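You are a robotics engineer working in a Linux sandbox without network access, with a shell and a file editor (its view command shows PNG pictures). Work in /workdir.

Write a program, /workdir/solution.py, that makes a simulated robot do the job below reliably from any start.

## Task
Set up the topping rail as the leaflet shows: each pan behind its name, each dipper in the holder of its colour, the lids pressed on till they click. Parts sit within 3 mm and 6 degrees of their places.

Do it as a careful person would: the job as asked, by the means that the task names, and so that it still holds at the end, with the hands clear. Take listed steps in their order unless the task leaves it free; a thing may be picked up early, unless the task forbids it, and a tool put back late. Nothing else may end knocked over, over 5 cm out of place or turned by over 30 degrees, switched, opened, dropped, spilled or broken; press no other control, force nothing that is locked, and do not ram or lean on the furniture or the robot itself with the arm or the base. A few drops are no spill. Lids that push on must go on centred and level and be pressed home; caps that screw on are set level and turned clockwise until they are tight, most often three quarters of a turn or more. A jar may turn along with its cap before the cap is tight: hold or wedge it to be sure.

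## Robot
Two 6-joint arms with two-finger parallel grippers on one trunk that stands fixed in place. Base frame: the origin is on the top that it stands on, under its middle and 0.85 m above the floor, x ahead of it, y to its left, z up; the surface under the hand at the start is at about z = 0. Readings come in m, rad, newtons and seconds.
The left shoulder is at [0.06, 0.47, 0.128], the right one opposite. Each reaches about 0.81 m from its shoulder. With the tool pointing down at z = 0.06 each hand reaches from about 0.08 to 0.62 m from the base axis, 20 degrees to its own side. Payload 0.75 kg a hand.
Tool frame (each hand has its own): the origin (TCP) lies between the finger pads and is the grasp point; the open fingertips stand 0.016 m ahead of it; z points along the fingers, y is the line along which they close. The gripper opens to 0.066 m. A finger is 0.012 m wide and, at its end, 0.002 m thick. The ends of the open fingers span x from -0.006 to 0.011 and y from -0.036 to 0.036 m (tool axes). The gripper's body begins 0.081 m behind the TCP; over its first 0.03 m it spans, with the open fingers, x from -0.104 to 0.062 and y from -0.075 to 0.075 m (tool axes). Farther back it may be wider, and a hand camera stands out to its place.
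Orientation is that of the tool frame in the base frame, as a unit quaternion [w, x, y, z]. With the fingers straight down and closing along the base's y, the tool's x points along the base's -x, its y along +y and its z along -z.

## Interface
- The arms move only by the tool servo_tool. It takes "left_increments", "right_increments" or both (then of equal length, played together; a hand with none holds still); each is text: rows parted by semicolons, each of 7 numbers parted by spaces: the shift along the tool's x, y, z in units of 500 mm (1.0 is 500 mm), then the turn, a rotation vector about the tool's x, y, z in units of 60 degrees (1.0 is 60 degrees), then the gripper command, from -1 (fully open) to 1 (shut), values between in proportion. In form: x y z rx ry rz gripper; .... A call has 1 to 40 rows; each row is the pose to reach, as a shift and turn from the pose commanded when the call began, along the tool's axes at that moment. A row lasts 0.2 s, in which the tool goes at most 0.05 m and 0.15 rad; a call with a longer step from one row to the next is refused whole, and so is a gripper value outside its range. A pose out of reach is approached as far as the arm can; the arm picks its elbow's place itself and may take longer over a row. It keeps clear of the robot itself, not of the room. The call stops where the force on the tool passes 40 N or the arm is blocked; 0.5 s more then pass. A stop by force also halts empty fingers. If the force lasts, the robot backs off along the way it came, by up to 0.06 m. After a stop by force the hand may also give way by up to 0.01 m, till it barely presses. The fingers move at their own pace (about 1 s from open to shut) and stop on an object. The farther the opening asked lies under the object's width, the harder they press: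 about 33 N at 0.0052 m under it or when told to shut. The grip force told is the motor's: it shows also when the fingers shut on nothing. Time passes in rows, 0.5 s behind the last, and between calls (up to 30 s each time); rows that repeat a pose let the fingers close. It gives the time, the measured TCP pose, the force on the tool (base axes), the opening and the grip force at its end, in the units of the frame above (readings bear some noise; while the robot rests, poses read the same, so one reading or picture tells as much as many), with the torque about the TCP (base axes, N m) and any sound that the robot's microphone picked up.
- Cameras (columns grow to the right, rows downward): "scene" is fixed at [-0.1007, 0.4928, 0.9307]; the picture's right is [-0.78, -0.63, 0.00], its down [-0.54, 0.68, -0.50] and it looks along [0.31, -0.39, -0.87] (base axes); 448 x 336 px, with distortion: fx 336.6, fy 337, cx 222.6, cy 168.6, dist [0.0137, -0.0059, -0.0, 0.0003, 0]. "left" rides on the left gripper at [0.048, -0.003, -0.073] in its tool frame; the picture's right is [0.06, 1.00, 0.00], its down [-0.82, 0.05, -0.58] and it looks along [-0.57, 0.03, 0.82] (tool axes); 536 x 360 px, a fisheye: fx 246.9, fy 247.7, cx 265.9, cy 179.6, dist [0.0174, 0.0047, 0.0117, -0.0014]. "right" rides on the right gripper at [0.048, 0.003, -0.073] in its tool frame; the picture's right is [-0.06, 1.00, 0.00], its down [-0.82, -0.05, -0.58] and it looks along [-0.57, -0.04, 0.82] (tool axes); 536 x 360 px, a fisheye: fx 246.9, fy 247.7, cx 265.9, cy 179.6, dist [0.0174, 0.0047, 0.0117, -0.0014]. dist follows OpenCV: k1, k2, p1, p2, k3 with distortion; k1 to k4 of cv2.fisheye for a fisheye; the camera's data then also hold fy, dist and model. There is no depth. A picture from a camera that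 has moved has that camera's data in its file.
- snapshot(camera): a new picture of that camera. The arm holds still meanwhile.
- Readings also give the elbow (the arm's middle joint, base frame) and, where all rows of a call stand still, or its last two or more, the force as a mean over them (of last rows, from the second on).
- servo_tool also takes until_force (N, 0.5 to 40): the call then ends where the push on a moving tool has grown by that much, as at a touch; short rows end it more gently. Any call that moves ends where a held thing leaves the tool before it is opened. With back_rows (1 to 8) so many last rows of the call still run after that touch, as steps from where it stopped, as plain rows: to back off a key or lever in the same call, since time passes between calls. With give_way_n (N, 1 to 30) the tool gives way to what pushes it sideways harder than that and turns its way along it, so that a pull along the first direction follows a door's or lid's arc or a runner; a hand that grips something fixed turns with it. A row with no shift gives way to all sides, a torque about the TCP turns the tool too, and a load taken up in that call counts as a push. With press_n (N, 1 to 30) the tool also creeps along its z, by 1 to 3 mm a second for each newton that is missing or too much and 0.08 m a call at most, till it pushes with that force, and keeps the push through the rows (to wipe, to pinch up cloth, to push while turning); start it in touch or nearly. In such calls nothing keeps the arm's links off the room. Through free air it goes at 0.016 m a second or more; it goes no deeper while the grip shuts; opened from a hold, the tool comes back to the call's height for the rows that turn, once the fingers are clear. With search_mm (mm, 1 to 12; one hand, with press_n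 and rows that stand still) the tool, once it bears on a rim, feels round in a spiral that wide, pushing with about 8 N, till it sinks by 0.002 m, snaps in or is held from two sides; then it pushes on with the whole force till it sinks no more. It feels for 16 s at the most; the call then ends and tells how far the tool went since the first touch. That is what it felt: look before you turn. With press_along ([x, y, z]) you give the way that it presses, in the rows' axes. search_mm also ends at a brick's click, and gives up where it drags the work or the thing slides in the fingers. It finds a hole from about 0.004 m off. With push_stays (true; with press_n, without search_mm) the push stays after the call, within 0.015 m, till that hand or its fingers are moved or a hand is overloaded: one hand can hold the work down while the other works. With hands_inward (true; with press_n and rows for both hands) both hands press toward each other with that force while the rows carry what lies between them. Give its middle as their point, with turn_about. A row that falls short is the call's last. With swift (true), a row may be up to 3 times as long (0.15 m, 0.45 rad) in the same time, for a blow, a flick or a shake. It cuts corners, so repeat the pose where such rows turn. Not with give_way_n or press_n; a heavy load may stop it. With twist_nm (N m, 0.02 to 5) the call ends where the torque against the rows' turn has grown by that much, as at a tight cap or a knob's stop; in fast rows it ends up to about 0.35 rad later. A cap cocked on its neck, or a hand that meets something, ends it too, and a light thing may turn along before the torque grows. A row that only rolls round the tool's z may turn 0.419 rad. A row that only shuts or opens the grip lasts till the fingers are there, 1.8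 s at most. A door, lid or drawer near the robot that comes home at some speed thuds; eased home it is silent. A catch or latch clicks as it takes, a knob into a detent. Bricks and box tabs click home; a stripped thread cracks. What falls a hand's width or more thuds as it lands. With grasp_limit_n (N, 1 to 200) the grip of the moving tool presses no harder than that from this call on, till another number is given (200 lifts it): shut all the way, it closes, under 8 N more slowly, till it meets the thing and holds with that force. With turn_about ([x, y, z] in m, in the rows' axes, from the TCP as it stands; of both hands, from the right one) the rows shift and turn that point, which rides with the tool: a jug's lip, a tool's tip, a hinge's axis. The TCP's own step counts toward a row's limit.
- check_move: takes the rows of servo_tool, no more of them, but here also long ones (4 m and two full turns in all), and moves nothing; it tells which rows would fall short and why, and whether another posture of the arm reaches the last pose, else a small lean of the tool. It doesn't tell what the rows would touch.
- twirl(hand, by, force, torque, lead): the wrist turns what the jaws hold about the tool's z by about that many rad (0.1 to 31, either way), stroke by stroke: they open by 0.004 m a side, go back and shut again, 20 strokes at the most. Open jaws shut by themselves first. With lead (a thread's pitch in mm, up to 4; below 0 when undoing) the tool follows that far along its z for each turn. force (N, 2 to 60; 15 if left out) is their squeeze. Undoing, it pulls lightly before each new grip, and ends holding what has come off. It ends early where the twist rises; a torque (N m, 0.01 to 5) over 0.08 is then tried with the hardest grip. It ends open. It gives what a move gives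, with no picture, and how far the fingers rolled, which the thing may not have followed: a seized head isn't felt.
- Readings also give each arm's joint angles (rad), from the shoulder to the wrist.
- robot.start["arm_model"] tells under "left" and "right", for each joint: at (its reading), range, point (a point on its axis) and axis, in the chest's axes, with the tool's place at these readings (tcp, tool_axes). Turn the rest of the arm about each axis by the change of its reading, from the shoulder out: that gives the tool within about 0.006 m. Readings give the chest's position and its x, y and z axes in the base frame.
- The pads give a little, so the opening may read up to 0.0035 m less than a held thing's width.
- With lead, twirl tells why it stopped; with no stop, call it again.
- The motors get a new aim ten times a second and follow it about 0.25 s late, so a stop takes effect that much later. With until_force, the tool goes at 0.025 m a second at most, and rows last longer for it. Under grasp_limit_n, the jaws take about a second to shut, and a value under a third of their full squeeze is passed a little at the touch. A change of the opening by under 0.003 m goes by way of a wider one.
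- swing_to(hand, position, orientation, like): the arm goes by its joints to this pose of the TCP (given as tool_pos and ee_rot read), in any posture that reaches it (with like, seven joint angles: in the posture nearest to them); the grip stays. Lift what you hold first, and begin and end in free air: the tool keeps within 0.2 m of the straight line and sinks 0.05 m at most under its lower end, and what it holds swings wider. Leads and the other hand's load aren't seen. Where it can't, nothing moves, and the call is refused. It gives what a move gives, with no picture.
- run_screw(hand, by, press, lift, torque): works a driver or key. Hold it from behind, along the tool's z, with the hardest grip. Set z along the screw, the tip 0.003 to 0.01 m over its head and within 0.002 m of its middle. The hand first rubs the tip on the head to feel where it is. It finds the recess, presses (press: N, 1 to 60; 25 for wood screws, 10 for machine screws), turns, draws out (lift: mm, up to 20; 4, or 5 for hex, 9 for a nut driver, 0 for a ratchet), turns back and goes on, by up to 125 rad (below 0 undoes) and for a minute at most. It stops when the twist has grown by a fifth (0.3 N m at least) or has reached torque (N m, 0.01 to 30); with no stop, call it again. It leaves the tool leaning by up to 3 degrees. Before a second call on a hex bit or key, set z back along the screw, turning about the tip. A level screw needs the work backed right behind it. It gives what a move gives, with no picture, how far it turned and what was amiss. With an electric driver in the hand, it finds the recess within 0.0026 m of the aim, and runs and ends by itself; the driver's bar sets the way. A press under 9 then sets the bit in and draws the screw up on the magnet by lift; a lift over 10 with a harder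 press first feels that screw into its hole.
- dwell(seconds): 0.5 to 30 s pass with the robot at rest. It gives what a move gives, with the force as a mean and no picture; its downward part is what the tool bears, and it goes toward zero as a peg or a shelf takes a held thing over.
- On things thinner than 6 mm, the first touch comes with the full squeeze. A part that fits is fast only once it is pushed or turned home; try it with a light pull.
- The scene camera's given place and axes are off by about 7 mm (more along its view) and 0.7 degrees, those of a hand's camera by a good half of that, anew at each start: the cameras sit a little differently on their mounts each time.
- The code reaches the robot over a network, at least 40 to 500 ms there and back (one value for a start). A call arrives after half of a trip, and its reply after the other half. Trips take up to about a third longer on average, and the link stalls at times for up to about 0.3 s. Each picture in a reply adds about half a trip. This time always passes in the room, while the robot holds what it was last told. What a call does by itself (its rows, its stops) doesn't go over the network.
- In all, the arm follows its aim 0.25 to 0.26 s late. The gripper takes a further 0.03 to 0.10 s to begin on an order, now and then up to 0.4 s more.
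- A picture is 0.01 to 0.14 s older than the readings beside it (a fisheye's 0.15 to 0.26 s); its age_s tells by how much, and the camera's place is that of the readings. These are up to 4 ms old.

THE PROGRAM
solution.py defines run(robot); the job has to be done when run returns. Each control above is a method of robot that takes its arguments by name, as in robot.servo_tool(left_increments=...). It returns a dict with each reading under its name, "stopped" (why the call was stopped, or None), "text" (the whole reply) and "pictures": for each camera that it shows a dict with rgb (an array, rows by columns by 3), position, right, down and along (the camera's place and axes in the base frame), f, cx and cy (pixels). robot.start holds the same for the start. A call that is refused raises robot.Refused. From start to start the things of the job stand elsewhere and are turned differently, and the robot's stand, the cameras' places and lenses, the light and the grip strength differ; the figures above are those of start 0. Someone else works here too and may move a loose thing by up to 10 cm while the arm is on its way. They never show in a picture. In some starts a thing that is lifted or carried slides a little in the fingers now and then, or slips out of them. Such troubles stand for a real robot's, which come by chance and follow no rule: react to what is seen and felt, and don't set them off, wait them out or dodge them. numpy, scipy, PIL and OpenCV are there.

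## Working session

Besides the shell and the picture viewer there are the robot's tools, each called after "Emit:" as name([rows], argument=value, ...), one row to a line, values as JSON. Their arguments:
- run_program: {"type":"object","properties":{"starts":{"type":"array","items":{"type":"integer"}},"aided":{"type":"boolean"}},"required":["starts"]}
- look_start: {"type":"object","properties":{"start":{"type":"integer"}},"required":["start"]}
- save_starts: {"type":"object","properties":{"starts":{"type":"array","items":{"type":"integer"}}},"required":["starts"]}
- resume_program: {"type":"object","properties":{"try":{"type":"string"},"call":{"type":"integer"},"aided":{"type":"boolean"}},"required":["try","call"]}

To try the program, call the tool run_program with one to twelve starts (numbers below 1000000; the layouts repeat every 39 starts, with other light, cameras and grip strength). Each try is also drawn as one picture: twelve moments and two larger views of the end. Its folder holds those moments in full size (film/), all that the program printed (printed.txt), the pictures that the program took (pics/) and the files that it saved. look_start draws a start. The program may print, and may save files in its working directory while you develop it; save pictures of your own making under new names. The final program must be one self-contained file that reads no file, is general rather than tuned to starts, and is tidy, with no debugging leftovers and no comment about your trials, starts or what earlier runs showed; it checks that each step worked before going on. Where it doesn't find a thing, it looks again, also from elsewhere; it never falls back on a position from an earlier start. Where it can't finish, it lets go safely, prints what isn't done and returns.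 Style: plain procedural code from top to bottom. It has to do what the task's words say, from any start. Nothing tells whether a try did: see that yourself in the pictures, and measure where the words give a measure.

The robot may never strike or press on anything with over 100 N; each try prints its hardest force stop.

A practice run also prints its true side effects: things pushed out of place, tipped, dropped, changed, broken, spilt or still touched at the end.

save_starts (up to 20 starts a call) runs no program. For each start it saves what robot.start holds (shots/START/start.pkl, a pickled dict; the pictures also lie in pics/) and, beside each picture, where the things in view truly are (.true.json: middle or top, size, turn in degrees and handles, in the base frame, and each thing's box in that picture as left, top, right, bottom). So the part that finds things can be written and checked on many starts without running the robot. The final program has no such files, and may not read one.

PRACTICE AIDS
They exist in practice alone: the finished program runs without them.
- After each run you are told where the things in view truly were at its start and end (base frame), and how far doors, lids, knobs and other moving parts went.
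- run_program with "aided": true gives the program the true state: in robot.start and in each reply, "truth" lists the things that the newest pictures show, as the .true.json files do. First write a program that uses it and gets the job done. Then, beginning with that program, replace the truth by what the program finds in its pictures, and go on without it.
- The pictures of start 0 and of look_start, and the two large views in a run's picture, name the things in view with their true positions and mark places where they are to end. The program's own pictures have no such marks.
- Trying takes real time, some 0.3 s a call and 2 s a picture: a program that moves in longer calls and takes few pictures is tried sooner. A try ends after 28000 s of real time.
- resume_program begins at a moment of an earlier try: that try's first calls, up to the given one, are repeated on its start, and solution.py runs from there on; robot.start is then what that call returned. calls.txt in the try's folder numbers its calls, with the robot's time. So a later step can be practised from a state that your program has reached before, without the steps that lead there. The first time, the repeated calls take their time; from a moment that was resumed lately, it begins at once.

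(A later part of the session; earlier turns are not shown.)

```bash
cd /workdir; cat src/d_see.py src/e_find.py src/f_move.py
```

```text
# ---------------------------------------------------------------- pictures

def to_pixels(view, camera, points):
    X = (points - camera[:3, 3]) @ camera[:3, :3]
    r = np.hypot(X[..., 0], X[..., 1]) + 1e-12
    angle = np.arctan2(r, X[..., 2])
    scale = angle * np.polyval(view["bend"], np.minimum(angle, 1.3) ** 2) / r
    return view["middle"] + view["focal"] * X[..., :2] * scale[..., None]


def look_up(image, pixels):
    shape = pixels.shape[:-1]
    found = cv2.remap(image, pixels.reshape(shape[0], -1, 2).astype(np.float32), None, cv2.INTER_LINEAR)
    return found.reshape(shape + image.shape[2:])


def soft_step(values, low, high):
    return np.clip((values - low) / (high - low), 0, 1)


def colour_maps(rgb):
    """How well each pixel fits each colour, from 0 to 1."""
    r, g, b = cv2.split(cv2.GaussianBlur(rgb.astype(np.float32), (0, 0), 1.0))
    light = (r + g + b) / 3
    total = 3 * light + 15
    red = soft_step((r - g - np.abs(g - b)) / total, 0.02, 0.09)
    plain = 1 - soft_step(np.ptp([r, g, b], axis=0) / total, 0.07, 0.12)
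    return {"red": red, "yellow": soft_step((g - b - 2 * np.maximum(g - r, 0)) / total, 0.07, 0.15) * (1 - red),
            "blue": soft_step((b - r) / total, 0.12, 0.22), "green": soft_step((g - np.maximum(r, b)) / total, 0.03, 0.08),
            "black": soft_step(-light, -52, -32) * (1 - red), "white": soft_step(light, 110, 160) * plain,
            "paper": soft_step(light, 95, 130) * soft_step((r - b) / total, -0.02, 0.0)}


def make_view(picture, hand, opening, errors):
    """A hand camera's picture with its lens, the motors' angles, its slopes and the part clear of the fingers."""
    left, _, right = np.linalg.svd(np.c_[picture["right"], picture["down"], picture["along"]])
    rgb = np.asarray(picture["rgb"])
    view = {"hand": hand, "joints": joints_at(hand, pose(picture["position"], left @ right) @ inverse(MOUNT[hand])),
            "bend": np.r_[picture["dist"][::-1], 1], "middle": np.array([picture["cx"], picture["cy"]]),
            "focal": np.array([picture["f"], picture["fy"]]), "rgb": rgb}
    rows, columns = np.indices(rgb.shape[:2])
    hidden = (np.hypot(columns - picture["cx"], rows - picture["cy"]) > 1.1 * picture["f"]).astype(np.uint8)
    for side in (-1, 1):
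        outline = to_pixels(view, true_mount(hand, errors), finger_points(opening, side))
        cv2.fillConvexPoly(hidden, cv2.convexHull(np.round(outline).astype(np.int32)), 1)
    view["clear"] = 1 - cv2.dilate(hidden, np.ones((7, 7), np.uint8)).astype(np.float32)
    view["soft"] = cv2.GaussianBlur(16 * np.sqrt(rgb.astype(np.float32) + 8), (0, 0), 0.7)
    view["slopes"] = [cv2.Sobel(view["soft"], cv2.CV_32F, 1 - k, k, scale=0.125) for k in (0, 1)]
    view["grain"] = 0.5 * np.median(np.sqrt((view["slopes"][0] ** 2).mean(2))[view["clear"] > 0])
    view["camera"] = true_camera(hand, view["joints"], errors)
    return view


def shadowed(eye, points, solids):
    """Which points lie behind one of the boxes (pose, low corner, high corner), seen from eye."""
    hit = np.zeros(len(points), bool)
    for T, low, high in solids:
        start = (eye - T[:3, 3]) @ T[:3, :3]
        way = (points - eye) @ T[:3, :3] + 1e-12
        a, b = (np.array(low) + 4e-4 - start) / way, (np.array(high) - 4e-4 - start) / way
        enter, leave = np.minimum(a, b).max(1), np.maximum(a, b).min(1)
        hit |= (enter < leave) & (enter < 1) & (leave > 0)
    return hit


def solids_of(shape, T):
    return [(T, low, high) for low, high in shape["opaque"]]


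def visible_edges(view, shape, T, others):
    """The edge points that a view shows: places, pixels, pixel normals, and pixels moved per step of T."""
    rows, camera, eye = shape["edges"], view["camera"], view["camera"][:3, 3]
    points = carry(T, rows[:, :3])
    along, first, second = (rows[:, k:k + 3] @ T[:3, :3].T for k in (3, 6, 9))
    sight = unit(eye - points)
    front1, front2 = (first * sight).sum(1) >= 0, (second * sight).sum(1) >= 0
    outline = front1 != front2
    side = unit(np.cross(along, sight))
    side *= np.sign((side * (first + second)).sum(1))[:, None]
    points = points + rows[:, 12:13] * np.where(outline[:, None], side, unit(first + second))
    keep = (outline | front1 & (rows[:, 13] == 0)) & (np.abs((along * sight).sum(1)) < 0.96)
    pixels = to_pixels(view, camera, points)
    keep &= look_up(view["clear"], pixels[:, None])[:, 0] > 0.99
    keep &= ~shadowed(eye, points, solids_of(shape, T) + others)
    points, pixels, along = points[keep], pixels[keep], along[keep]
    motion = (to_pixels(view, camera, points[:, None] + 1e-5 * np.eye(3)) - pixels[:, None]) / 1e-5
    tangent = unit(np.einsum("ni,nij->nj", along, motion))
    normal = np.c_[tangent[:, 1], -tangent[:, 0]]
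    gain = np.einsum("nij,nj->ni", motion, normal)
    return points, pixels, normal, np.c_[gain, np.cross(points - T[:3, 3], gain)]


def edge_peaks(view, pixels, normal, reach):
    """Offsets (pixels along the normal) and strengths of the strongest edges near each point."""
    steps, count = np.arange(-reach, reach + 1), np.arange(len(pixels))[:, None]
    tangent = np.c_[-normal[:, 1], normal[:, 0]]
    grid = (pixels[:, None, None] + steps[None, :, None, None] * normal[:, None, None]
            + np.arange(-2, 3)[None, None, :, None] * tangent[:, None, None])
    slope = sum(look_up(view["slopes"][k], grid).mean(2) * normal[:, k, None, None] for k in (0, 1))
    slope = np.sqrt((slope ** 2).mean(2)) * (look_up(view["clear"], grid[:, :, 2]) > 0.5)
    inner = slope[:, 1:-1]
    peaks = np.where((inner > slope[:, :-2]) & (inner >= slope[:, 2:]), inner, 0)
    best = np.argsort(-peaks, 1)[:, :5]
    before, at, after = slope[count, best], slope[count, best + 1], slope[count, best + 2]
    shift = np.clip(0.5 * (before - after) / np.minimum(before - 2 * at + after, -1e-6), -0.5, 0.5)
    return steps[best + 1] + shift, np.maximum(peaks[count, best] - view["grain"], 0)


def matched(offsets, strengths, expected, spread):
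    """The offset that each point is drawn to, and its weight (0 to 1)."""
    share = strengths / (strengths + 2) * np.exp(-0.5 * ((offsets - expected[:, None]) / spread) ** 2)
    total = share.sum(1) + 1e-9
    return (share * offsets).sum(1) / total, np.minimum(1, 1.3 * total / (total + 0.3))


def spread_of(across, up, tilt, yaw):
    """Covariance of a pose's step, from its deviations in m and degrees."""
    return np.diag(np.r_[across, across, up, np.radians([tilt, tilt, yaw])] ** 2)


def likely_poses(views, shape, T, spread, others):
    """A few poses, drawn at random about T, at which many of the shape's edges meet edges of the pictures."""
    draws = np.random.default_rng(0).standard_normal((2000, 6)) * np.linspace(0, 1.5, 2000)[:, None] ** 0.5
    steps, merit = draws @ np.linalg.cholesky(spread).T, 0.0
    turns, count = Rotation.from_rotvec(steps[:, 3:]).as_matrix(), 0
    for view in views:
        points, _, normal, _ = visible_edges(view, shape, T, others)
        if len(points) < 8:
            continue
        pick = slice(None, None, 1 + len(points) * len(views) // 200)
        moved = (points[pick] - T[:3, 3]) @ turns.transpose(0, 2, 1) + T[:3, 3] + steps[:, None, :3]
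        pixels = to_pixels(view, view["camera"], moved)
        slope = sum(look_up(cv2.GaussianBlur(view["slopes"][k], (0, 0), 2.0), pixels) * normal[pick, k, None]
                    for k in (0, 1))
        slope = np.sqrt((slope ** 2).mean(2))
        merit = merit + (slope / (slope + 1.5) * look_up(view["clear"], pixels)).sum(1)
        count += pixels.shape[1]
    best = np.argsort(-merit / max(count, 1) + 0.002 * (draws ** 2).sum(1))[:4]
    return [nudged(T, steps[k]) for k in best]


def snap_to_edges(views, shape, T, prior, spread, others, widths):
    """Draws T onto the pictures' edges. Gives the pose, its information matrix and the share of matched points."""
    stiffness, information, share = np.linalg.inv(spread), np.zeros((6, 6)), 0.0
    for width in widths:
        found = []
        for view in views:
            _, pixels, normal, gain = visible_edges(view, shape, T, others)
            if len(pixels) >= 8:
                found.append((gain,) + edge_peaks(view, pixels, normal, int(2.5 * width + 2)))
        if not found:
            return T, np.zeros((6, 6)), 0.0
        gain, offsets, strengths = (np.vstack(column) for column in zip(*found))
        step, pull, trust = np.zeros(6), stiffness @ gap(prior, T), 0.3 / width ** 2
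        for _ in range(5):
            offset, weight = matched(offsets, strengths, gain @ step, width)
            information = trust * gain.T @ (gain * weight[:, None])
            step = np.linalg.solve(information + stiffness, trust * gain.T @ (weight * offset) + pull)
        T, share = nudged(T, step), weight.sum() / (len(weight) + 5)
    return T, information, share


def fit(views, shape, T, spread, others=()):
    """The pose near T (within spread) at which the shape best fits the views, as snap_to_edges gives it."""
    others, tries = list(others), []
    for start in [T] + likely_poses(views, shape, T, spread, others):
        found, _, share = snap_to_edges(views, shape, start, T, spread, others, (3.0, 2.0, 1.3))
        step = gap(found, T)
        tries.append((share - 0.003 * step @ np.linalg.solve(spread, step), found))
    return snap_to_edges(views, shape, max(tries, key=lambda t: t[0])[1], T, spread, others, (1.3, 1.0, 1.0))


# ---------------------------------------------------------------- finding things from above
# Pictures are laid onto level planes over the counter; a shape's marks are then slid over these maps.

CELL, DIRECTIONS, MARGIN = 0.002, 12, 125
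MAP_X, MAP_Y = np.arange(-0.06, 0.72, CELL), np.arange(-0.76, 0.66, CELL)


def edge_layers(image, grain):
    """Edge strength (0 to 1) of a map for each direction of the edge."""
    dx, dy = (cv2.Sobel(image, cv2.CV_32F, k, 1 - k, scale=0.125) for k in (0, 1))
    xx, xy, yy = (cv2.blur((a * b).mean(2), (3, 3)) for a, b in ((dx, dx), (dx, dy), (dy, dy)))
    angle = (np.arange(DIRECTIONS, dtype=np.float32) * np.pi / DIRECTIONS)[:, None, None]
    across = np.sqrt(np.abs(xx * np.sin(angle) ** 2 - xy * np.sin(2 * angle) + yy * np.cos(angle) ** 2))
    strength = np.maximum(across - 1.5 * np.roll(across, DIRECTIONS // 2, 0) - 0.5 * grain, 0)
    return strength / (strength + 1.0)


def map_of(views, name, z, others):
    """The mean of the views' edges or of one colour, laid onto the plane at height z."""
    total = np.zeros((DIRECTIONS if name == "edge" else 1, len(MAP_X), len(MAP_Y)), np.float32)
    weights = np.full(total.shape[1:], 0.03, np.float32)
    for view in views:
        eye = view["camera"][:3, 3]
        window = tuple(slice(*np.searchsorted(axis, [at - 0.3, at + 0.3])) for axis, at in zip((MAP_X, MAP_Y), eye))
        points = np.stack(np.broadcast_arrays(MAP_X[window[0], None], MAP_Y[window[1]], z), -1)
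        pixels, few = to_pixels(view, view["camera"], points), points[::4, ::4]
        open_to_view = ~shadowed(eye, few.reshape(-1, 3), others).reshape(few.shape[:2])
        weight = look_up(view["clear"], pixels) * cv2.resize(open_to_view.astype(np.float32), points.shape[1::-1])
        weight = cv2.erode(weight, np.ones((3, 3))) * ((eye[2] - z) / np.linalg.norm(points - eye, axis=2)) ** 6
        if name == "edge":
            layers = edge_layers(look_up(view["soft"], pixels), view["grain"])
        else:
            layers = look_up(colour_maps(view["rgb"])[name], pixels)
        total[(slice(None),) + window] += layers * weight
        weights[window] += weight
    layers = [cv2.GaussianBlur(layer / weights, (0, 0), 0.7) for layer in total]
    return np.pad(layers, ((0, 0), (MARGIN, MARGIN), (MARGIN, MARGIN)))


def candidates(views, marks, others, maps, count, yaws=range(0, 360, 4)):
    """The best places for a set of marks, as (merit, pose), best first. maps keeps the maps made so far."""
    best = np.full((len(MAP_X), len(MAP_Y)), -1, np.float32)
    best_yaw = np.zeros_like(best)
    for yaw in np.radians(yaws):
        merit, turn = np.zeros_like(best), spin(2, yaw)
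        for name, rows, weight in marks:
            part = np.zeros_like(best)
            for row in rows:
                key = (name, round(row[2], 3))
                if key not in maps:
                    maps[key] = map_of(views, name, key[1] + 0.003, others)
                i, j = MARGIN + np.round((turn @ row[:3])[:2] / CELL).astype(int)
                layer = round((yaw + np.arctan2(row[4], row[3])) / np.pi * DIRECTIONS) % DIRECTIONS if name == "edge" else 0
                part += maps[key][layer, i:i + len(MAP_X), j:j + len(MAP_Y)]
            merit += part * np.float32(weight / len(rows))
        best_yaw[merit > best] = yaw
        best = np.maximum(best, merit)
    found = []
    for _ in range(count):
        i, j = np.unravel_index(best.argmax(), best.shape)
        found.append((best[i, j], flat(MAP_X[i], MAP_Y[j], 0.003, best_yaw[i, j])))
        best[np.hypot(MAP_X[:, None] - MAP_X[i], MAP_Y - MAP_Y[j]) < 0.03] = -1
    return found


# ---------------------------------------------------------------- room for the hand

HAND_BODY = np.vstack([shell(*part) for part in (box(0.016, 0.075, -0.1, -0.074), box(0.028, 0.03, -0.15, -0.095, -0.01),
                                                 box(0.033, 0.022, -0.135, -0.09, -0.072),
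                                                 box(0.02, 0.011, -0.097, -0.069, 0.041))])
PARKED = {hand: pose((0.27, 0.47 * SIDE[hand], 0.27), pointing(0)) for hand in HANDS}
MAST = (pose(), *box(0.15, 0.048, 0, 1.0, -0.102))
COUNTER = (pose(), *box(2, 2, -1, 0))
FEET = [(flat(*SHOULDER[hand][:2], 0, yaw), *part) for hand in HANDS for yaw in (0, np.pi / 4)
        for part in (box(0.1, 0.04, 0, 0.02), box(0.04, 0.1, 0, 0.02), box(0.07, 0.03, 0, 0.15), box(0.03, 0.07, 0, 0.15))]


def stacked(solids):
    """Boxes as arrays of axes, middles and half sizes."""
    return (np.array([T[:3, :3] for T, _, _ in solids]), np.array([carry(T, (a + b) / 2) for T, a, b in solids]),
            np.array([(b - a) / 2 for _, a, b in solids]))


def distances(points, boxes):
    """Each point's distance from the nearest box (below zero inside); far boxes count as 0.07 m away."""
    axes, middles, halves = boxes
    low, high = points.min(0), points.max(0)
    reach = (np.abs(axes) @ halves[..., None])[..., 0] + (high - low) / 2 + 0.07
    near = (np.abs(middles - (low + high) / 2) < reach).all(1)
    beyond = np.abs((points - middles[near, None]) @ axes[near]) - halves[near, None]
    return (np.linalg.norm(np.maximum(beyond, 0), axis=2) + np.minimum(beyond.max(2), 0)).min(0, initial=0.07)


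def obstacles(job, hand, but=None):
    """Everything but one thing that this hand must keep off, with the other arm parked."""
    solids = [MAST, COUNTER, (pose(), *box(0.22, 0.085, 0.13, 0.7, 0.16, -0.47 * SIDE[hand]))] + FEET
    solids += [(thing["pose"], *part) for thing in job["things"] if thing is not but for part in thing["shape"]["solid"]]
    return stacked(solids)


def finger_room(T, opening, boxes):
    return distances(carry(T, np.vstack([finger_points(opening, side) for side in (-1, 1)])), boxes).min()


def arm_room(job, hand, T, boxes):
    """Clearance of the hand's body, the wrist and the forearm."""
    elbow = elbow_and_tool(hand, motor_joints(hand, T, job["errors"][hand]))[0]
    wrist = carry(T, [0, 0, -WRIST_TO_TCP])
    links = np.vstack([carry(T, [0, 0, -0.17]), np.linspace(wrist, elbow, 9)[:7]])
    return min(distances(carry(T, HAND_BODY), boxes).min(), distances(links, boxes).min() - 0.033)


def strain(job, hand, T):
    """How awkward a pose is for the arm: 0 when easy, infinite when out of reach."""
    joints = motor_joints(hand, T, job["errors"][hand])
    if np.minimum(joints - JOINT_LOW, JOINT_HIGH - joints).min() < 0.1 or joints[2] < 0.55 or joints[4] < 0.3:
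        return np.inf
    return 4 * max(0.0, 1 - joints[2]) ** 2 + max(0.0, 0.7 - joints[4])


# ---------------------------------------------------------------- ways

def polar(job, hand, T):
    """A pose as bearing and distance from the shoulder, height, roll (the wrist's way round) and lean."""
    x, y = T[:2, 3] - SHOULDER[hand][:2]
    M, bearing = T[:3, :3] @ pointing(0), np.arctan2(y, x)
    wrist = SIDE[hand] * motor_joints(hand, T, job["errors"][hand])[5]
    roll = wrist + (yaw_of(M) - bearing - wrist + np.pi) % (2 * np.pi) - np.pi
    return np.r_[bearing, np.hypot(x, y), T[2, 3], roll, Rotation.from_matrix(spin(2, -yaw_of(M)) @ M).as_rotvec()[:2]]


def from_polar(hand, p):
    place = np.r_[SHOULDER[hand][:2] + p[1] * np.array([np.cos(p[0]), np.sin(p[0])]), p[2]]
    return pose(place, spin(2, p[0] + p[3]) @ Rotation.from_rotvec([p[4], p[5], 0]).as_matrix() @ pointing(0))


def way_through(hand, stops, stride=0.03):
    way = []
    for a, b in zip(stops, stops[1:]):
        d = b - a
        rows = max(np.linalg.norm([d[0] * max(a[1], b[1]), d[1], d[2]]) / stride,
                   np.linalg.norm([d[0] + d[3], d[4], d[5]]) / 0.125, abs(d[3]) / 0.15, 1)
        way += [from_polar(hand, p) for p in np.linspace(a, b, int(np.ceil(rows)) + 1)[1:]]
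    return way


def detours(ends, hang):
    """Stops to try between two polar poses: none, then straight up and over, then others drawn at random."""
    yield []
    for height, radius in product((0.15, 0.12, 0.19), (1.0, 0.5, 0.44)):
        yield [np.r_[p[0], min(p[1], radius), max(p[2], height + hang), p[3:]] for p in ends]
    random = np.random.default_rng(0)
    for _ in range(300):
        height, radius, stops = random.uniform(0.1, 0.2) + hang, random.uniform(0.35, 0.7), []
        for p in ends:
            aside = p + random.normal(0, 1, 6) * [0.03, 0.015, 0, 0.05, 0.05, 0.05]
            aside[2] += random.uniform(0, 0.8) * max(0.0, height - p[2])
            stops.append([aside, np.r_[aside[0], min(aside[1], radius), max(p[2], height), aside[3:]]])
        yield stops[0] + stops[1][::-1]


def find_way(job, hand, start, goal, boxes, opening, load=None):
    """Poses from start to goal that keep clear, with the load's points (tool frame) too; None if there are none."""
    def room(T):
        gaps = [arm_room(job, hand, T, boxes), finger_room(T, opening, boxes)]
        return min(gaps if load is None else gaps + [distances(carry(T, load), boxes).min()])

    def safety(T):
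        wanted = min(0.014, *(there + 0.2 * np.linalg.norm(T[:3, 3] - end[:3, 3]) for end, there in rooms))
        return (room(T) - touching) / (wanted - touching) if strain(job, hand, T) < np.inf else 0.0

    rooms = [(T, room(T)) for T in (start, goal)]
    touching = min(0.0, *(there - 0.002 for _, there in rooms))
    ends = [polar(job, hand, T) for T in (start, goal)]
    hang = FINGERTIP if load is None else max(FINGERTIP, start[2, 3] - carry(start, load)[:, 2].min())
    best, best_way = 0.3, None
    for stops in detours(ends, hang):
        way, least = way_through(hand, ends[:1] + stops + ends[1:]), 0.9
        for T in way:
            least = min(least, safety(T))
            if least <= best:
                break
        if least > best:
            best, best_way = least, way
        if best == 0.9:
            break
    note("way", hand, len(stops), best) if best < 0.9 else None #dbg
    return best_way


# ---------------------------------------------------------------- moving
# The joints stick, so each is aimed a little beyond its goal, and farther while it stays short.

STICKING = np.array([4, 12, 8, 4, 6, 5]) * 1e-3
CLOSE_ENOUGH = np.array([0.5, 0.6, 0.8, 1.5, 1.5, 2.0]) * 1e-3


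class Trouble(Exception):
    """A step that didn't work."""


def call(job, control, **arguments):
    reply = getattr(job["robot"], control)(**arguments)
    job["reading"].update(reply)
    return reply


def read_pose(job, hand):
    w, x, y, z = job["reading"][hand + "_ee_rot"]
    return pose(job["reading"][hand + "_tool_pos"], Rotation.from_quat([x, y, z, w]).as_matrix())


def read_joints(job, hand):
    return joints_at(hand, nudged(read_pose(job, hand), job["offset"][hand]))


def read_opening(job, hand):
    return job["reading"][hand + "_grip_width"]


def tool_now(job, hand):
    return true_tool(hand, read_joints(job, hand), job["errors"][hand])


def play(job, hand, aims, **options):
    """Sends the motors through these poses. Gives the reason of a stop, or None."""
    rows, last = [], job["aim"][hand]
    for aim in aims:
        step = gap(aim, last)
        count = int(max(np.linalg.norm(step[:3]) / 0.048, np.linalg.norm(step[3:]) / 0.145)) + 1
        rows += [nudged(last, step * (k + 1) / count) for k in range(count)]
        last = aim
    grip = np.clip(1 - 2 * job["opening"][hand] / WIDEST, -1, 1)
    for first in range(0, len(rows), 20):
        steps = [gap(inverse(job["aim"][hand]) @ T, pose()) for T in rows[first:first + 20]]
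        text = ";".join(" ".join(f"{v:.5f}" for v in (*s[:3] / 0.5, *np.degrees(s[3:]) / 60, grip)) for s in steps)
        stopped = call(job, "servo_tool", **{hand + "_increments": text}, **options)["stopped"]
        job["aim"][hand] = rows[first:first + 20][-1]
        if stopped:
            note("STOP", hand, stopped, job["reading"]["text"]) #dbg
            job["aim"][hand] = read_pose(job, hand)
            job["goal"][hand] = tool_now(job, hand)
            return stopped
    return None


def follow(job, hand, way, pause=0):
    """Moves the tool through true poses."""
    joints = [motor_joints(hand, T, job["errors"][hand]) for T in way]
    now = read_joints(job, hand)
    pull, short = joints_at(hand, job["aim"][hand]) - now, joints[-1] - (joints[-2] if len(way) > 1 else now)
    lead = np.sign(short) * np.clip(pull * np.sign(short), 0.6 * STICKING, 3 * STICKING)
    if np.abs(joints[-1] - now).max() > 0.15:
        lead = np.sign(short) * 0.6 * STICKING
    lead = np.where(np.abs(joints[-1] - now) < CLOSE_ENOUGH, 0.5 * np.clip(pull, -STICKING, STICKING), lead)
    job["goal"][hand] = way[-1]
    stopped = play(job, hand, [tool_at(hand, q + lead) for q in joints + joints[-1:] * pause])
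    if stopped:
        raise Trouble(f"the {hand} arm was stopped: {stopped}")


def slide(job, hand, goal, stride=0.012):
    """A short, straight move."""
    start = job["goal"][hand]
    step = gap(goal, start)
    count = int(max(np.linalg.norm(step[:3]) / stride, np.linalg.norm(step[3:]) / 0.08)) + 1
    follow(job, hand, [nudged(start, step * (k + 1) / count) for k in range(count)])


def settle(job, hand, goal, within=0.001, tries=8):
    """Moves to goal and corrects until the tool is there. Tells whether it is."""
    for _ in range(tries):
        slide(job, hand, goal)
        miss = gap(goal, tool_now(job, hand))
        note("  settle", miss * 1e3) #dbg
        if max(np.linalg.norm(miss[:2]), 0.6 * abs(miss[2]), 0.1 * np.linalg.norm(miss[3:])) < within:
            return True
    return False


def set_opening(job, hand, opening):
    job["opening"][hand] = opening
    if play(job, hand, [job["aim"][hand]] * 2):
        raise Trouble(f"the {hand} fingers were stopped")


def go(job, hand, goal):
    """Takes a hand to a pose round whatever is in the way, after parking the other one."""
    other = HANDS[hand == "left"]
    if goal is not PARKED[hand] and job["goal"][other] is not PARKED[other]:
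        go(job, other, PARKED[other])
    held = job["held"][hand]
    load = carry(held["in_hand"], held["shape"]["hull"]) if held else None
    way = find_way(job, hand, job["goal"][hand], goal, obstacles(job, hand, held), read_opening(job, hand), load)
    if way is None:
        raise Trouble(f"no free way for the {hand} hand")
    follow(job, hand, way[:-1] + [goal], pause=2)


def look(job, hand):
    picture = call(job, "snapshot", camera=hand)["pictures"][hand]
    view = make_view(picture, hand, read_opening(job, hand), job["errors"][hand])
    offset = gap(tool_at(hand, view["joints"]), read_pose(job, hand))
    job["offset"][hand] = 0.7 * job["offset"][hand] + 0.3 * offset
    view["call"] = job["robot"].count #dbg
    return view
```

```bash
cd /workdir; cat src/g_survey.py src/h_plan.py
```

```text
# ---------------------------------------------------------------- calibration on the rail

RAIL = SHAPES["rail", None]
SIGHTING_NOISE = np.diag([0.0003 ** 2] * 3 + [0.0012 ** 2] * 3)


def rail_by_rings(view):
    """The rail's pose in one view of an uncalibrated camera, found from its red and yellow holders."""
    ring, hole = circle(0, 0, 0.027, 0.0225), np.vstack([circle(0, 0, 0.027, r, n=8) for r in (0.008, 0.036)])
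    red, yellow = (candidates([view], [(colour, ring, 1), (colour, hole, -1)], [], {}, 4, yaws=[0])
                   for colour in ("red", "yellow"))
    fits = []
    for red_merit, at_red in red:
        for yellow_merit, at_yellow in yellow:
            x, y = (at_red - at_yellow)[:2, 3]
            if min(red_merit, yellow_merit) > 0.25 and abs(np.hypot(x, y) - 0.09) < 0.014:
                guess = flat(*at_yellow[:2, 3], 0, np.arctan2(y, x)) @ pose((0, -HOLDER_Y, 0))
                fits.append(fit([view], RAIL, guess, spread_of(0.004, 0.01, 3, 2.5)))
    return max(fits, key=lambda found: found[2], default=(None, None, 0.0))


def rail_slopes(hand, joints, errors, seen):
    """How the rail's pose as a camera sees it changes with all that is calibrated."""
    base, J = true_camera(hand, joints, errors) @ seen, np.zeros((6, 37))
    for k, step in enumerate(1e-5 * np.eye(17)):
        J[:, 17 * HANDS.index(hand) + k] = gap(true_camera(hand, joints, errors + step) @ seen, base) / 1e-5
    J[[0, 1, 5], [34, 35, 36]] = -1
    return base, J


def calibrate(job, rail, sightings):
    """Fits both arms' errors and the rail's pose to the sightings. Gives their covariance and each misfit."""
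    stiffness = np.r_[ERROR_SIZES, ERROR_SIZES, 1, 1, 1] ** -2.0
    for _ in range(5):
        H, misfits = np.diag(stiffness), []
        pull = -stiffness * np.r_[job["errors"]["left"], job["errors"]["right"], 0, 0, 0]
        for hand, joints, seen, information in sightings:
            there, J = rail_slopes(hand, joints, job["errors"][hand], seen)
            miss, W = gap(there, rail["pose"]), np.linalg.solve(np.eye(6) + information @ SIGHTING_NOISE, information)
            misfits.append(miss @ W @ miss)
            W = W / (1 + misfits[-1] / 20)
            H, pull = H + J.T @ W @ J, pull - J.T @ W @ miss
        step = np.linalg.solve(H, pull)
        job["errors"] = {hand: job["errors"][hand] + step[17 * k:17 * k + 17] for k, hand in enumerate(HANDS)}
        rail["pose"] = nudged(rail["pose"], np.r_[step[34:36], 0, 0, 0, step[36]])
    return np.linalg.inv(H), np.array(misfits)


def camera_at(place, axes):
    """The tool pose that has the camera at this place."""
    return pose(np.array(place) - axes @ [0.048, 0, -0.073], axes)


def viewpoints(job, hand, target, count, distances_away, seed):
    """Safe poses of varied roll and lean from which the hand's camera sees a point."""
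    random, boxes, found = np.random.default_rng(seed), obstacles(job, hand), []
    for k in range(count):
        for attempt in range(200):
            roll = 2 * np.pi * (k + random.uniform(-0.02, 0.02) * attempt + 0.5) / count - np.pi
            bearing = np.arctan2(*(target - SHOULDER[hand])[1::-1])
            axes = pointing(bearing + roll, random.uniform(-0.5, 0.3), random.uniform(-0.35, 0.35))
            sight = axes @ spin(1, -random.uniform(0.2, 0.4)) @ UP
            T = camera_at(target - random.uniform(*distances_away) * sight, axes)
            if (T[2, 3] > 0.165 and strain(job, hand, T) < 0.4 and arm_room(job, hand, T, boxes) > 0.03
                    and overreach(job, T) < max(0.0, target[0] - back_line(job)) + 0.001):
                found.append(T)
                break
    return found


def back_line(job):
    """Whatever isn't part of the job stands at the back of the counter, in line with the leaflet."""
    return min((thing["pose"][0, 3] - 0.03 for thing in job["things"] if thing["kind"] == "leaflet"), default=0.47)


def overreach(job, T):
    points = carry(T, HAND_BODY)
    return max(0.0, points[points[:, 2] < 0.36, 0].max(initial=0.0) - back_line(job))


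def tour(job, hand, poses):
    """Views from as many of the poses as the hand can get to."""
    for T in poses:
        if strain(job, hand, T) < np.inf:
            try:
                go(job, hand, T)
            except Trouble as trouble:
                note("tour", trouble) #dbg
                continue
            yield look(job, hand)


def new_thing(kind, colour, T):
    return {"kind": kind, "colour": colour, "shape": SHAPES[kind, colour], "pose": T, "place": None}


def learn_arms(job):
    """Finds the rail and calibrates each arm on pictures of it. Gives the pictures."""
    views, sightings, rail, covariance = [], [], None, None
    for hand in HANDS:
        good = 0
        for attempt in range(5):
            middle = carry(rail["pose"], [0, 0, 0.04]) if rail else np.array([0.32, -0.04 + 0.04 * attempt, 0.04])
            for view in tour(job, hand, viewpoints(job, hand, middle, 5, (0.22, 0.33), attempt)):
                views.append(view)
                share = 0.0
                if any(sighting[0] == hand for sighting in sightings):
                    J = rail_slopes(hand, view["joints"], job["errors"][hand], inverse(view["camera"]) @ rail["pose"])[1]
                    T, information, share = fit([view], RAIL, rail["pose"], 2 * J @ covariance @ J.T + 9 * SIGHTING_NOISE)
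                if share < 0.6:
                    T, information, share = rail_by_rings(view)
                note("cal", hand, view["call"], share) #dbg
                if share >= 0.6:
                    if rail is None:
                        rail = new_thing("rail", None, flat(*T[:2, 3], 0, yaw_of(T)))
                        job["things"].append(rail)
                    sightings.append((hand, view["joints"], inverse(view["camera"]) @ T, information))
                    covariance, misfits = calibrate(job, rail, sightings)
                    good = sum(sighting[0] == hand and misfit < 25 for sighting, misfit in zip(sightings, misfits))
            if good >= 9:
                break
        if good < 5:
            raise Trouble(f"the {hand} camera didn't find the rail")
    note("misfits", misfits, "rail", rail["pose"][:2, 3], np.degrees(yaw_of(rail["pose"])), job["errors"]["left"] * 1e3, job["errors"]["right"] * 1e3) #dbg
    job["rail"] = rail
    return [dict(view, camera=true_camera(view["hand"], view["joints"], job["errors"][view["hand"]])) for view in views]


# ---------------------------------------------------------------- the survey

# Where the camera goes (x, y, z) and the hand's yaw and lean in degrees.
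SURVEY = {"left": [(0.27, 0.10, 0.35, 0, -15), (0.37, 0.12, 0.30, 20, 0), (0.36, 0.30, 0.34, 0, -15),
                   (0.25, 0.40, 0.34, 0, -15), (0.17, 0.25, 0.33, -60, -25), (0.10, 0.24, 0.33, -130, -20),
                   (0.17, 0.06, 0.33, -160, -20), (0.33, 0.09, 0.30, -110, -15)],
          "right": [(0.27, -0.11, 0.35, 0, -15), (0.38, -0.13, 0.30, -20, 0), (0.47, -0.32, 0.33, 0, -10),
                    (0.40, -0.56, 0.33, 0, -15), (0.28, -0.52, 0.33, -20, -20), (0.28, -0.32, 0.33, 30, -20),
                    (0.12, -0.28, 0.33, 130, -20), (0.14, -0.10, 0.33, 160, -20), (0.33, -0.13, 0.30, 110, -15)]}
WANTED = {("leaflet", None): 1, **{("pan", colour): 1 for colour in SLOT_X}, ("pack", None): 2, ("lid", None): 3,
          **{("dipper", colour): 1 for colour in SLOT_X}, ("bar", None): 2}


def survey_poses(hand, shift=0.0):
    return [camera_at((x - shift, y, z), pointing(np.radians(yaw) + 10 * shift, np.radians(lean)))
            for x, y, z, yaw, lean in SURVEY[hand]]


def screens(job, but=None):
    """The opaque boxes of all things but one."""
    return [solid for thing in job["things"] if thing is not but for solid in solids_of(thing["shape"], thing["pose"])]


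def best_views(views, shape, T, others, count=5):
    def worth(view):
        away = np.linalg.norm(view["camera"][:3, 3] - T[:3, 3])
        return len(visible_edges(view, shape, T, others)[0]) / away ** 2 if away < 0.6 else 0

    return sorted(views, key=worth)[-count:]


def cap_first(views, T, others):
    """An ice pack's pose, turned so that its x points to the white cap."""
    votes = []
    for end in (T, T @ flat(0, 0, 0, np.pi)):
        votes.append(0.0)
        points = carry(end, [[0.059, y, 0.015] for y in (-0.002, 0.002, -0.015, 0.015)])
        for view in views:
            pixels = to_pixels(view, view["camera"], points)[:, None]
            blocks = others + solids_of(SHAPES["pack", None], T)
            if look_up(view["clear"], pixels).min() > 0.99 and not shadowed(view["camera"][:3, 3], points, blocks).any():
                tone = look_up(view["soft"], pixels)[:, 0]
                votes[-1] += np.abs(tone[:2].mean(0) - tone[2:].mean(0)).mean()
    note("cap", votes) #dbg
    return T if votes[0] >= votes[1] else T @ flat(0, 0, 0, np.pi)


def search(job, views):
    """Adds the wanted things that the views show and that aren't known yet. Gives the kinds still missing."""
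    maps, missing = {}, []
    for (kind, colour), wanted in WANTED.items():
        wanted -= sum((thing["kind"], thing["colour"]) == (kind, colour) for thing in job["things"])
        if wanted == 0:
            continue
        shape, others, found = SHAPES[kind, colour], screens(job), []
        taken = stacked([MAST] + FEET + [(thing["pose"], *part) for thing in job["things"]
                                         for part in thing["shape"]["solid"]])
        for merit, T in candidates(views, shape["marks"], solids_of(RAIL, job["rail"]["pose"]), maps, 25):
            if merit < 0.5 or len(found) > wanted + 3 or distances(carry(T, shape["core"]), taken).min() < 0:
                continue
            tall = kind in ("dipper", "leaflet")
            spread = spread_of(0.003, 0.003, 3 if kind == "pack" else 0.5, 6 if tall else 3)
            T, _, share = fit(best_views(views, shape, T, others), shape, T, spread, others)
            note("  cand", kind, colour, T[:3, 3] * 1e3, round(np.degrees(yaw_of(T))), "%.2f %.2f" % (merit, share)) #dbg
            if merit + share > (1.2 if kind == "leaflet" else 1.52):
                found.append((merit + share, T))
        for _, T in sorted(found, key=lambda entry: -entry[0]):
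            twin = any(np.linalg.norm(thing["pose"][:2, 3] - T[:2, 3]) < 0.02 for thing in job["things"])
            if wanted and not twin:
                job["things"].append(new_thing(kind, colour, cap_first(views, T, others) if kind == "pack" else T))
                wanted -= 1
        missing += [(kind, colour)] * wanted
    return missing




# ---------------------------------------------------------------- planning
# For each kind: where the fingertips may go (point, yaw, width gripped), the fingers' leans (degrees), how much
# wider they open to take it and to let it go, the turns that leave it the same, where it waits over its place
# (in the rail's axes), how high over it it is lined up, and how closely.

ACROSS_X, ACROSS_Y = (np.pi / 2, -np.pi / 2), (0.0, np.pi)
HANDLING = {
    "pack": {"grips": [((x, 0, 0.01), yaw, 0.0536) for x in (-0.035, 0.035) for yaw in ACROSS_Y],
             "leans": (0, 8, 16, 24, 32), "open": 0.012, "loose": 0.005, "turns": (0.0,),
             "wait": (0, 0, 0.098), "near": 0.02, "within": 0.0008},
    "bar": {"grips": [((0, y, 0.004), yaw, 0.014) for y in (-0.024, -0.012, 0, 0.012, 0.024) for yaw in ACROSS_X],
            "leans": (0, 12, 24, 36), "open": 0.016, "loose": 0.01, "turns": ACROSS_Y,
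            "wait": (0, 0, 0.036), "near": 0.017, "within": 0.0004},
    "pan": {"grips": [((0, y, 0.044), yaw, 0.01) for y in (-0.0493, 0.0493) for yaw in ACROSS_Y]
            + [((x, 0, 0.044), yaw, 0.01) for x in (-0.0393, 0.0393) for yaw in ACROSS_X],
            "leans": (0, 12, 24, 36), "open": 0.014, "loose": 0.008, "turns": ACROSS_Y,
            "wait": (0, 0, 0.072), "near": 0.012, "within": 0.0006},
    "lid": {"grips": [((0, 0, 0.012), yaw, 0.0128) for yaw in ACROSS_X] + [((0, 0, 0.012), yaw, 0.0386) for yaw in ACROSS_Y],
            "leans": (0, 12, 24, 36), "open": 0.018, "loose": 0.012, "turns": ACROSS_Y,
            "wait": (0, 0, 0.04), "near": 0.009, "within": 0.0005},
    "dipper": {"grips": [((0, GRIP_Y, 0.092), yaw, 0.0152) for yaw in ACROSS_X]
               + [((0, GRIP_Y, 0.092), yaw, 0.01) for yaw in ACROSS_Y],
               "leans": (0, 15, 30, 45, 60), "open": 0.018, "loose": 0.014, "turns": (0.0,),
               "wait": (0, -0.012, 0.032), "near": 0.016, "within": 0.0007}}
LOOK_HEIGHT, TRAY = 0.055, 0.006


def grips_of(kind, banks=(0,)):
    """The ways to hold a thing: the hand, the tool's pose in the thing's frame, the width gripped and a cost."""
    leans = np.radians(sorted({s * lean for lean in HANDLING[kind]["leans"] for s in (-1, 1)}))
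    for (point, yaw, width), lean, bank, hand in product(HANDLING[kind]["grips"], leans, np.radians(banks), HANDS):
        lift = 0.006 * abs(np.sin(lean)) + 0.2 * width * abs(np.sin(bank))
        tool = pose(point + lift * UP, pointing(yaw, lean, bank)) @ pose((-0.0025, 0, -FINGERTIP))
        cost = 1.5 * lean ** 2 + (12 * abs(point[1] * np.sin(yaw) + 0.012) if kind == "bar" else 0)
        yield {"hand": hand, "tool": tool, "width": width, "cost": cost}


def release_pose(kind, seat, tool, opening, boxes):
    """The tool's pose for letting a thing go. Where the fingers can't get so deep, its far edge is set down first."""
    if kind not in ("pack", "pan"):
        return seat @ tool
    tips = carry(tool, [0, 0, FINGERTIP])
    k = np.argmax(np.abs(tips[:2]))
    away = -np.sign(tips[k]) * np.eye(3)[k]
    edge = away * 0.0505 + 0.004 * UP if kind == "pack" else away * (0.0443, 0.0543)[k] + FLANGE * UP
    for angle in np.radians(np.arange(0, 26 if kind == "pack" else 9, 0.5)):
        T = seat @ pose(edge, Rotation.from_rotvec(angle * np.cross(UP, away)).as_matrix()) @ pose(-edge) @ tool
        if finger_room(T, opening, boxes) > 0.001:
            break
    return T


def waiting_pose(job, kind, T):
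    return pose(T[:3, 3] + job["rail"]["pose"][:3, :3] @ HANDLING[kind]["wait"], T[:3, :3])


def awkwardness(job, hand, low, high, opening, boxes, least):
    """The cost of working between two poses; infinite where the fingers have less room than least."""
    cost = max(strain(job, hand, T) for T in (low, high))
    if cost == np.inf:
        return cost
    poses = [nudged(low, share * gap(high, low)) for share in (0, 0.3, 0.6, 1)]
    arm = min(arm_room(job, hand, T, boxes) for T in poses)
    fingers = min(finger_room(T, opening, boxes) for T in poses)
    if arm < 0.004 or fingers < least:
        return np.inf
    return cost + 60 * max(0.0, 0.02 - arm) + 100 * max(0.0, least + 0.003 - fingers) + 10 * overreach(job, low)


def open_for(kind, grip):
    return min(WIDEST, grip["width"] + HANDLING[kind]["open"])


def costs_at(job, thing, T, grips):
    """For each grip, the cost of taking the thing from the pose T or setting it down there."""
    boxes = {hand: obstacles(job, hand, thing) for hand in HANDS}
    return np.array([awkwardness(job, grip["hand"], T @ grip["tool"], raised(T @ grip["tool"], LOOK_HEIGHT),
                                 open_for(thing["kind"], grip), boxes[grip["hand"]], 0.0015) for grip in grips])


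def costs_on_rail(job, kind, place, grips):
    """For each grip (rows) and each turn of the thing (columns), the cost of setting it into a place."""
    boxes, turns = {hand: obstacles(job, hand) for hand in HANDS}, HANDLING[kind]["turns"]
    costs = np.full((len(grips), len(turns)), np.inf)
    for (i, grip), (j, turn) in product(enumerate(grips), enumerate(turns)):
        hand, opening = grip["hand"], grip["width"] + HANDLING[kind]["loose"]
        seat = job["rail"]["pose"] @ place @ flat(0, 0, 0, turn)
        if kind == "pack" or strain(job, hand, seat @ grip["tool"]) < np.inf:
            T = release_pose(kind, seat, grip["tool"], opening, boxes[hand])
            costs[i, j] = (awkwardness(job, hand, T, waiting_pose(job, kind, T), opening, boxes[hand], 0.0009)
                           + 20 * (T - seat @ grip["tool"])[2, 3] + grip["cost"])
    return costs


def free_spots(job, thing):
    """Level, free poses for a thing on the counter or on a tray, those nearest to both shoulders first."""
    hull = thing["shape"]["hull"]
    boxes = stacked([MAST] + FEET + [(other["pose"], *part) for other in job["things"] if other is not thing
                                     for part in other["shape"]["solid"]])
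    foot = hull[hull[:, 2] == 0]
    foot = foot + 0.014 * unit(foot)
    spots = product(np.arange(0.11, back_line(job) - 0.04, 0.025), np.arange(-0.3, 0.31, 0.03))
    for x, y in sorted(spots, key=lambda spot: np.hypot(spot[0] - 0.06, 0.47 + abs(spot[1]))):
        for yaw in np.radians(np.arange(0, 360, 30)):
            cells = np.round((carry(flat(x, y, 0, yaw), foot)[:, :2] - [MAP_X[0], MAP_Y[0]]) / CELL).astype(int)
            green = job["trays"][tuple(cells.T + MARGIN)]
            T = flat(x, y, TRAY * green[0], yaw)
            if np.all(green == green[0]) and distances(carry(T, hull), boxes).min() > 0.022:
                yield T


def plan_relay(job, thing, last_grips, last_costs):
    """A grip and a spot to which a thing can be brought so that one of the last grips can take it on from there."""
    for banks in ((0,), (-8, 8), (-16, 16), (-24, 24)):
        grips = list(grips_of(thing["kind"], banks))
        costs = costs_at(job, thing, thing["pose"], grips) + [grip["cost"] for grip in grips]
        if costs.min() < 3:
            break
    first, last = ([k for k in np.argsort(c)[:8] if c[k] < np.inf] for c in (costs, last_costs))
    found = []
    for spot in islice(free_spots(job, thing), 0, 1500 if first and last else 0, 5):
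        bring = costs[first] + costs_at(job, thing, spot, [grips[k] for k in first])
        if bring.min() < np.inf:
            fetch = last_costs[last] + costs_at(job, thing, spot, [last_grips[k] for k in last])
            found.append((bring.min() + fetch.min(), grips[first[bring.argmin()]], spot))
    return min(found, key=lambda plan: plan[0], default=(np.inf, None, None))


def plan_move(job, things, places):
    """The next move for like things and their places: thing, grip, and a place on the rail or else a spot beside it."""
    kind = things[0]["kind"]
    grips = list(grips_of(kind))
    taking = np.array([costs_at(job, thing, thing["pose"], grips) for thing in things])
    setting = np.array([costs_on_rail(job, kind, place["pose"], grips) for place in places])
    direct = taking[:, None, :, None] + setting[None]
    best = direct.min((2, 3))
    foreign = [[thing["colour"] != place["colour"] for place in places] for thing in things]
    pairs = zip(*linear_sum_assignment(np.minimum(best, 6) + 100 * np.array(foreign)))
    i, j = min(pairs, key=lambda pair: min(best[pair], 6 + taking[pair[0]].min(), 20))
    note("plan", kind, best.ravel()) #dbg
    if best[i, j] > 2.5:
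        cost, grip, spot = plan_relay(job, things[i], grips, setting[j].min(1))
        note("relay", cost, None if spot is None else (spot[:3, 3] * 1e3, np.degrees(yaw_of(spot)))) #dbg
        if cost + 0.8 < best[i, j]:
            return things[i], grip, None, spot
    if best[i, j] == np.inf:
        raise Trouble(f"no hand can bring the {kind} to its place")
    g, turn = np.unravel_index(direct[i, j].argmin(), direct.shape[2:])
    return things[i], grips[g], places[j], places[j]["pose"] @ flat(0, 0, 0, HANDLING[kind]["turns"][turn])
```

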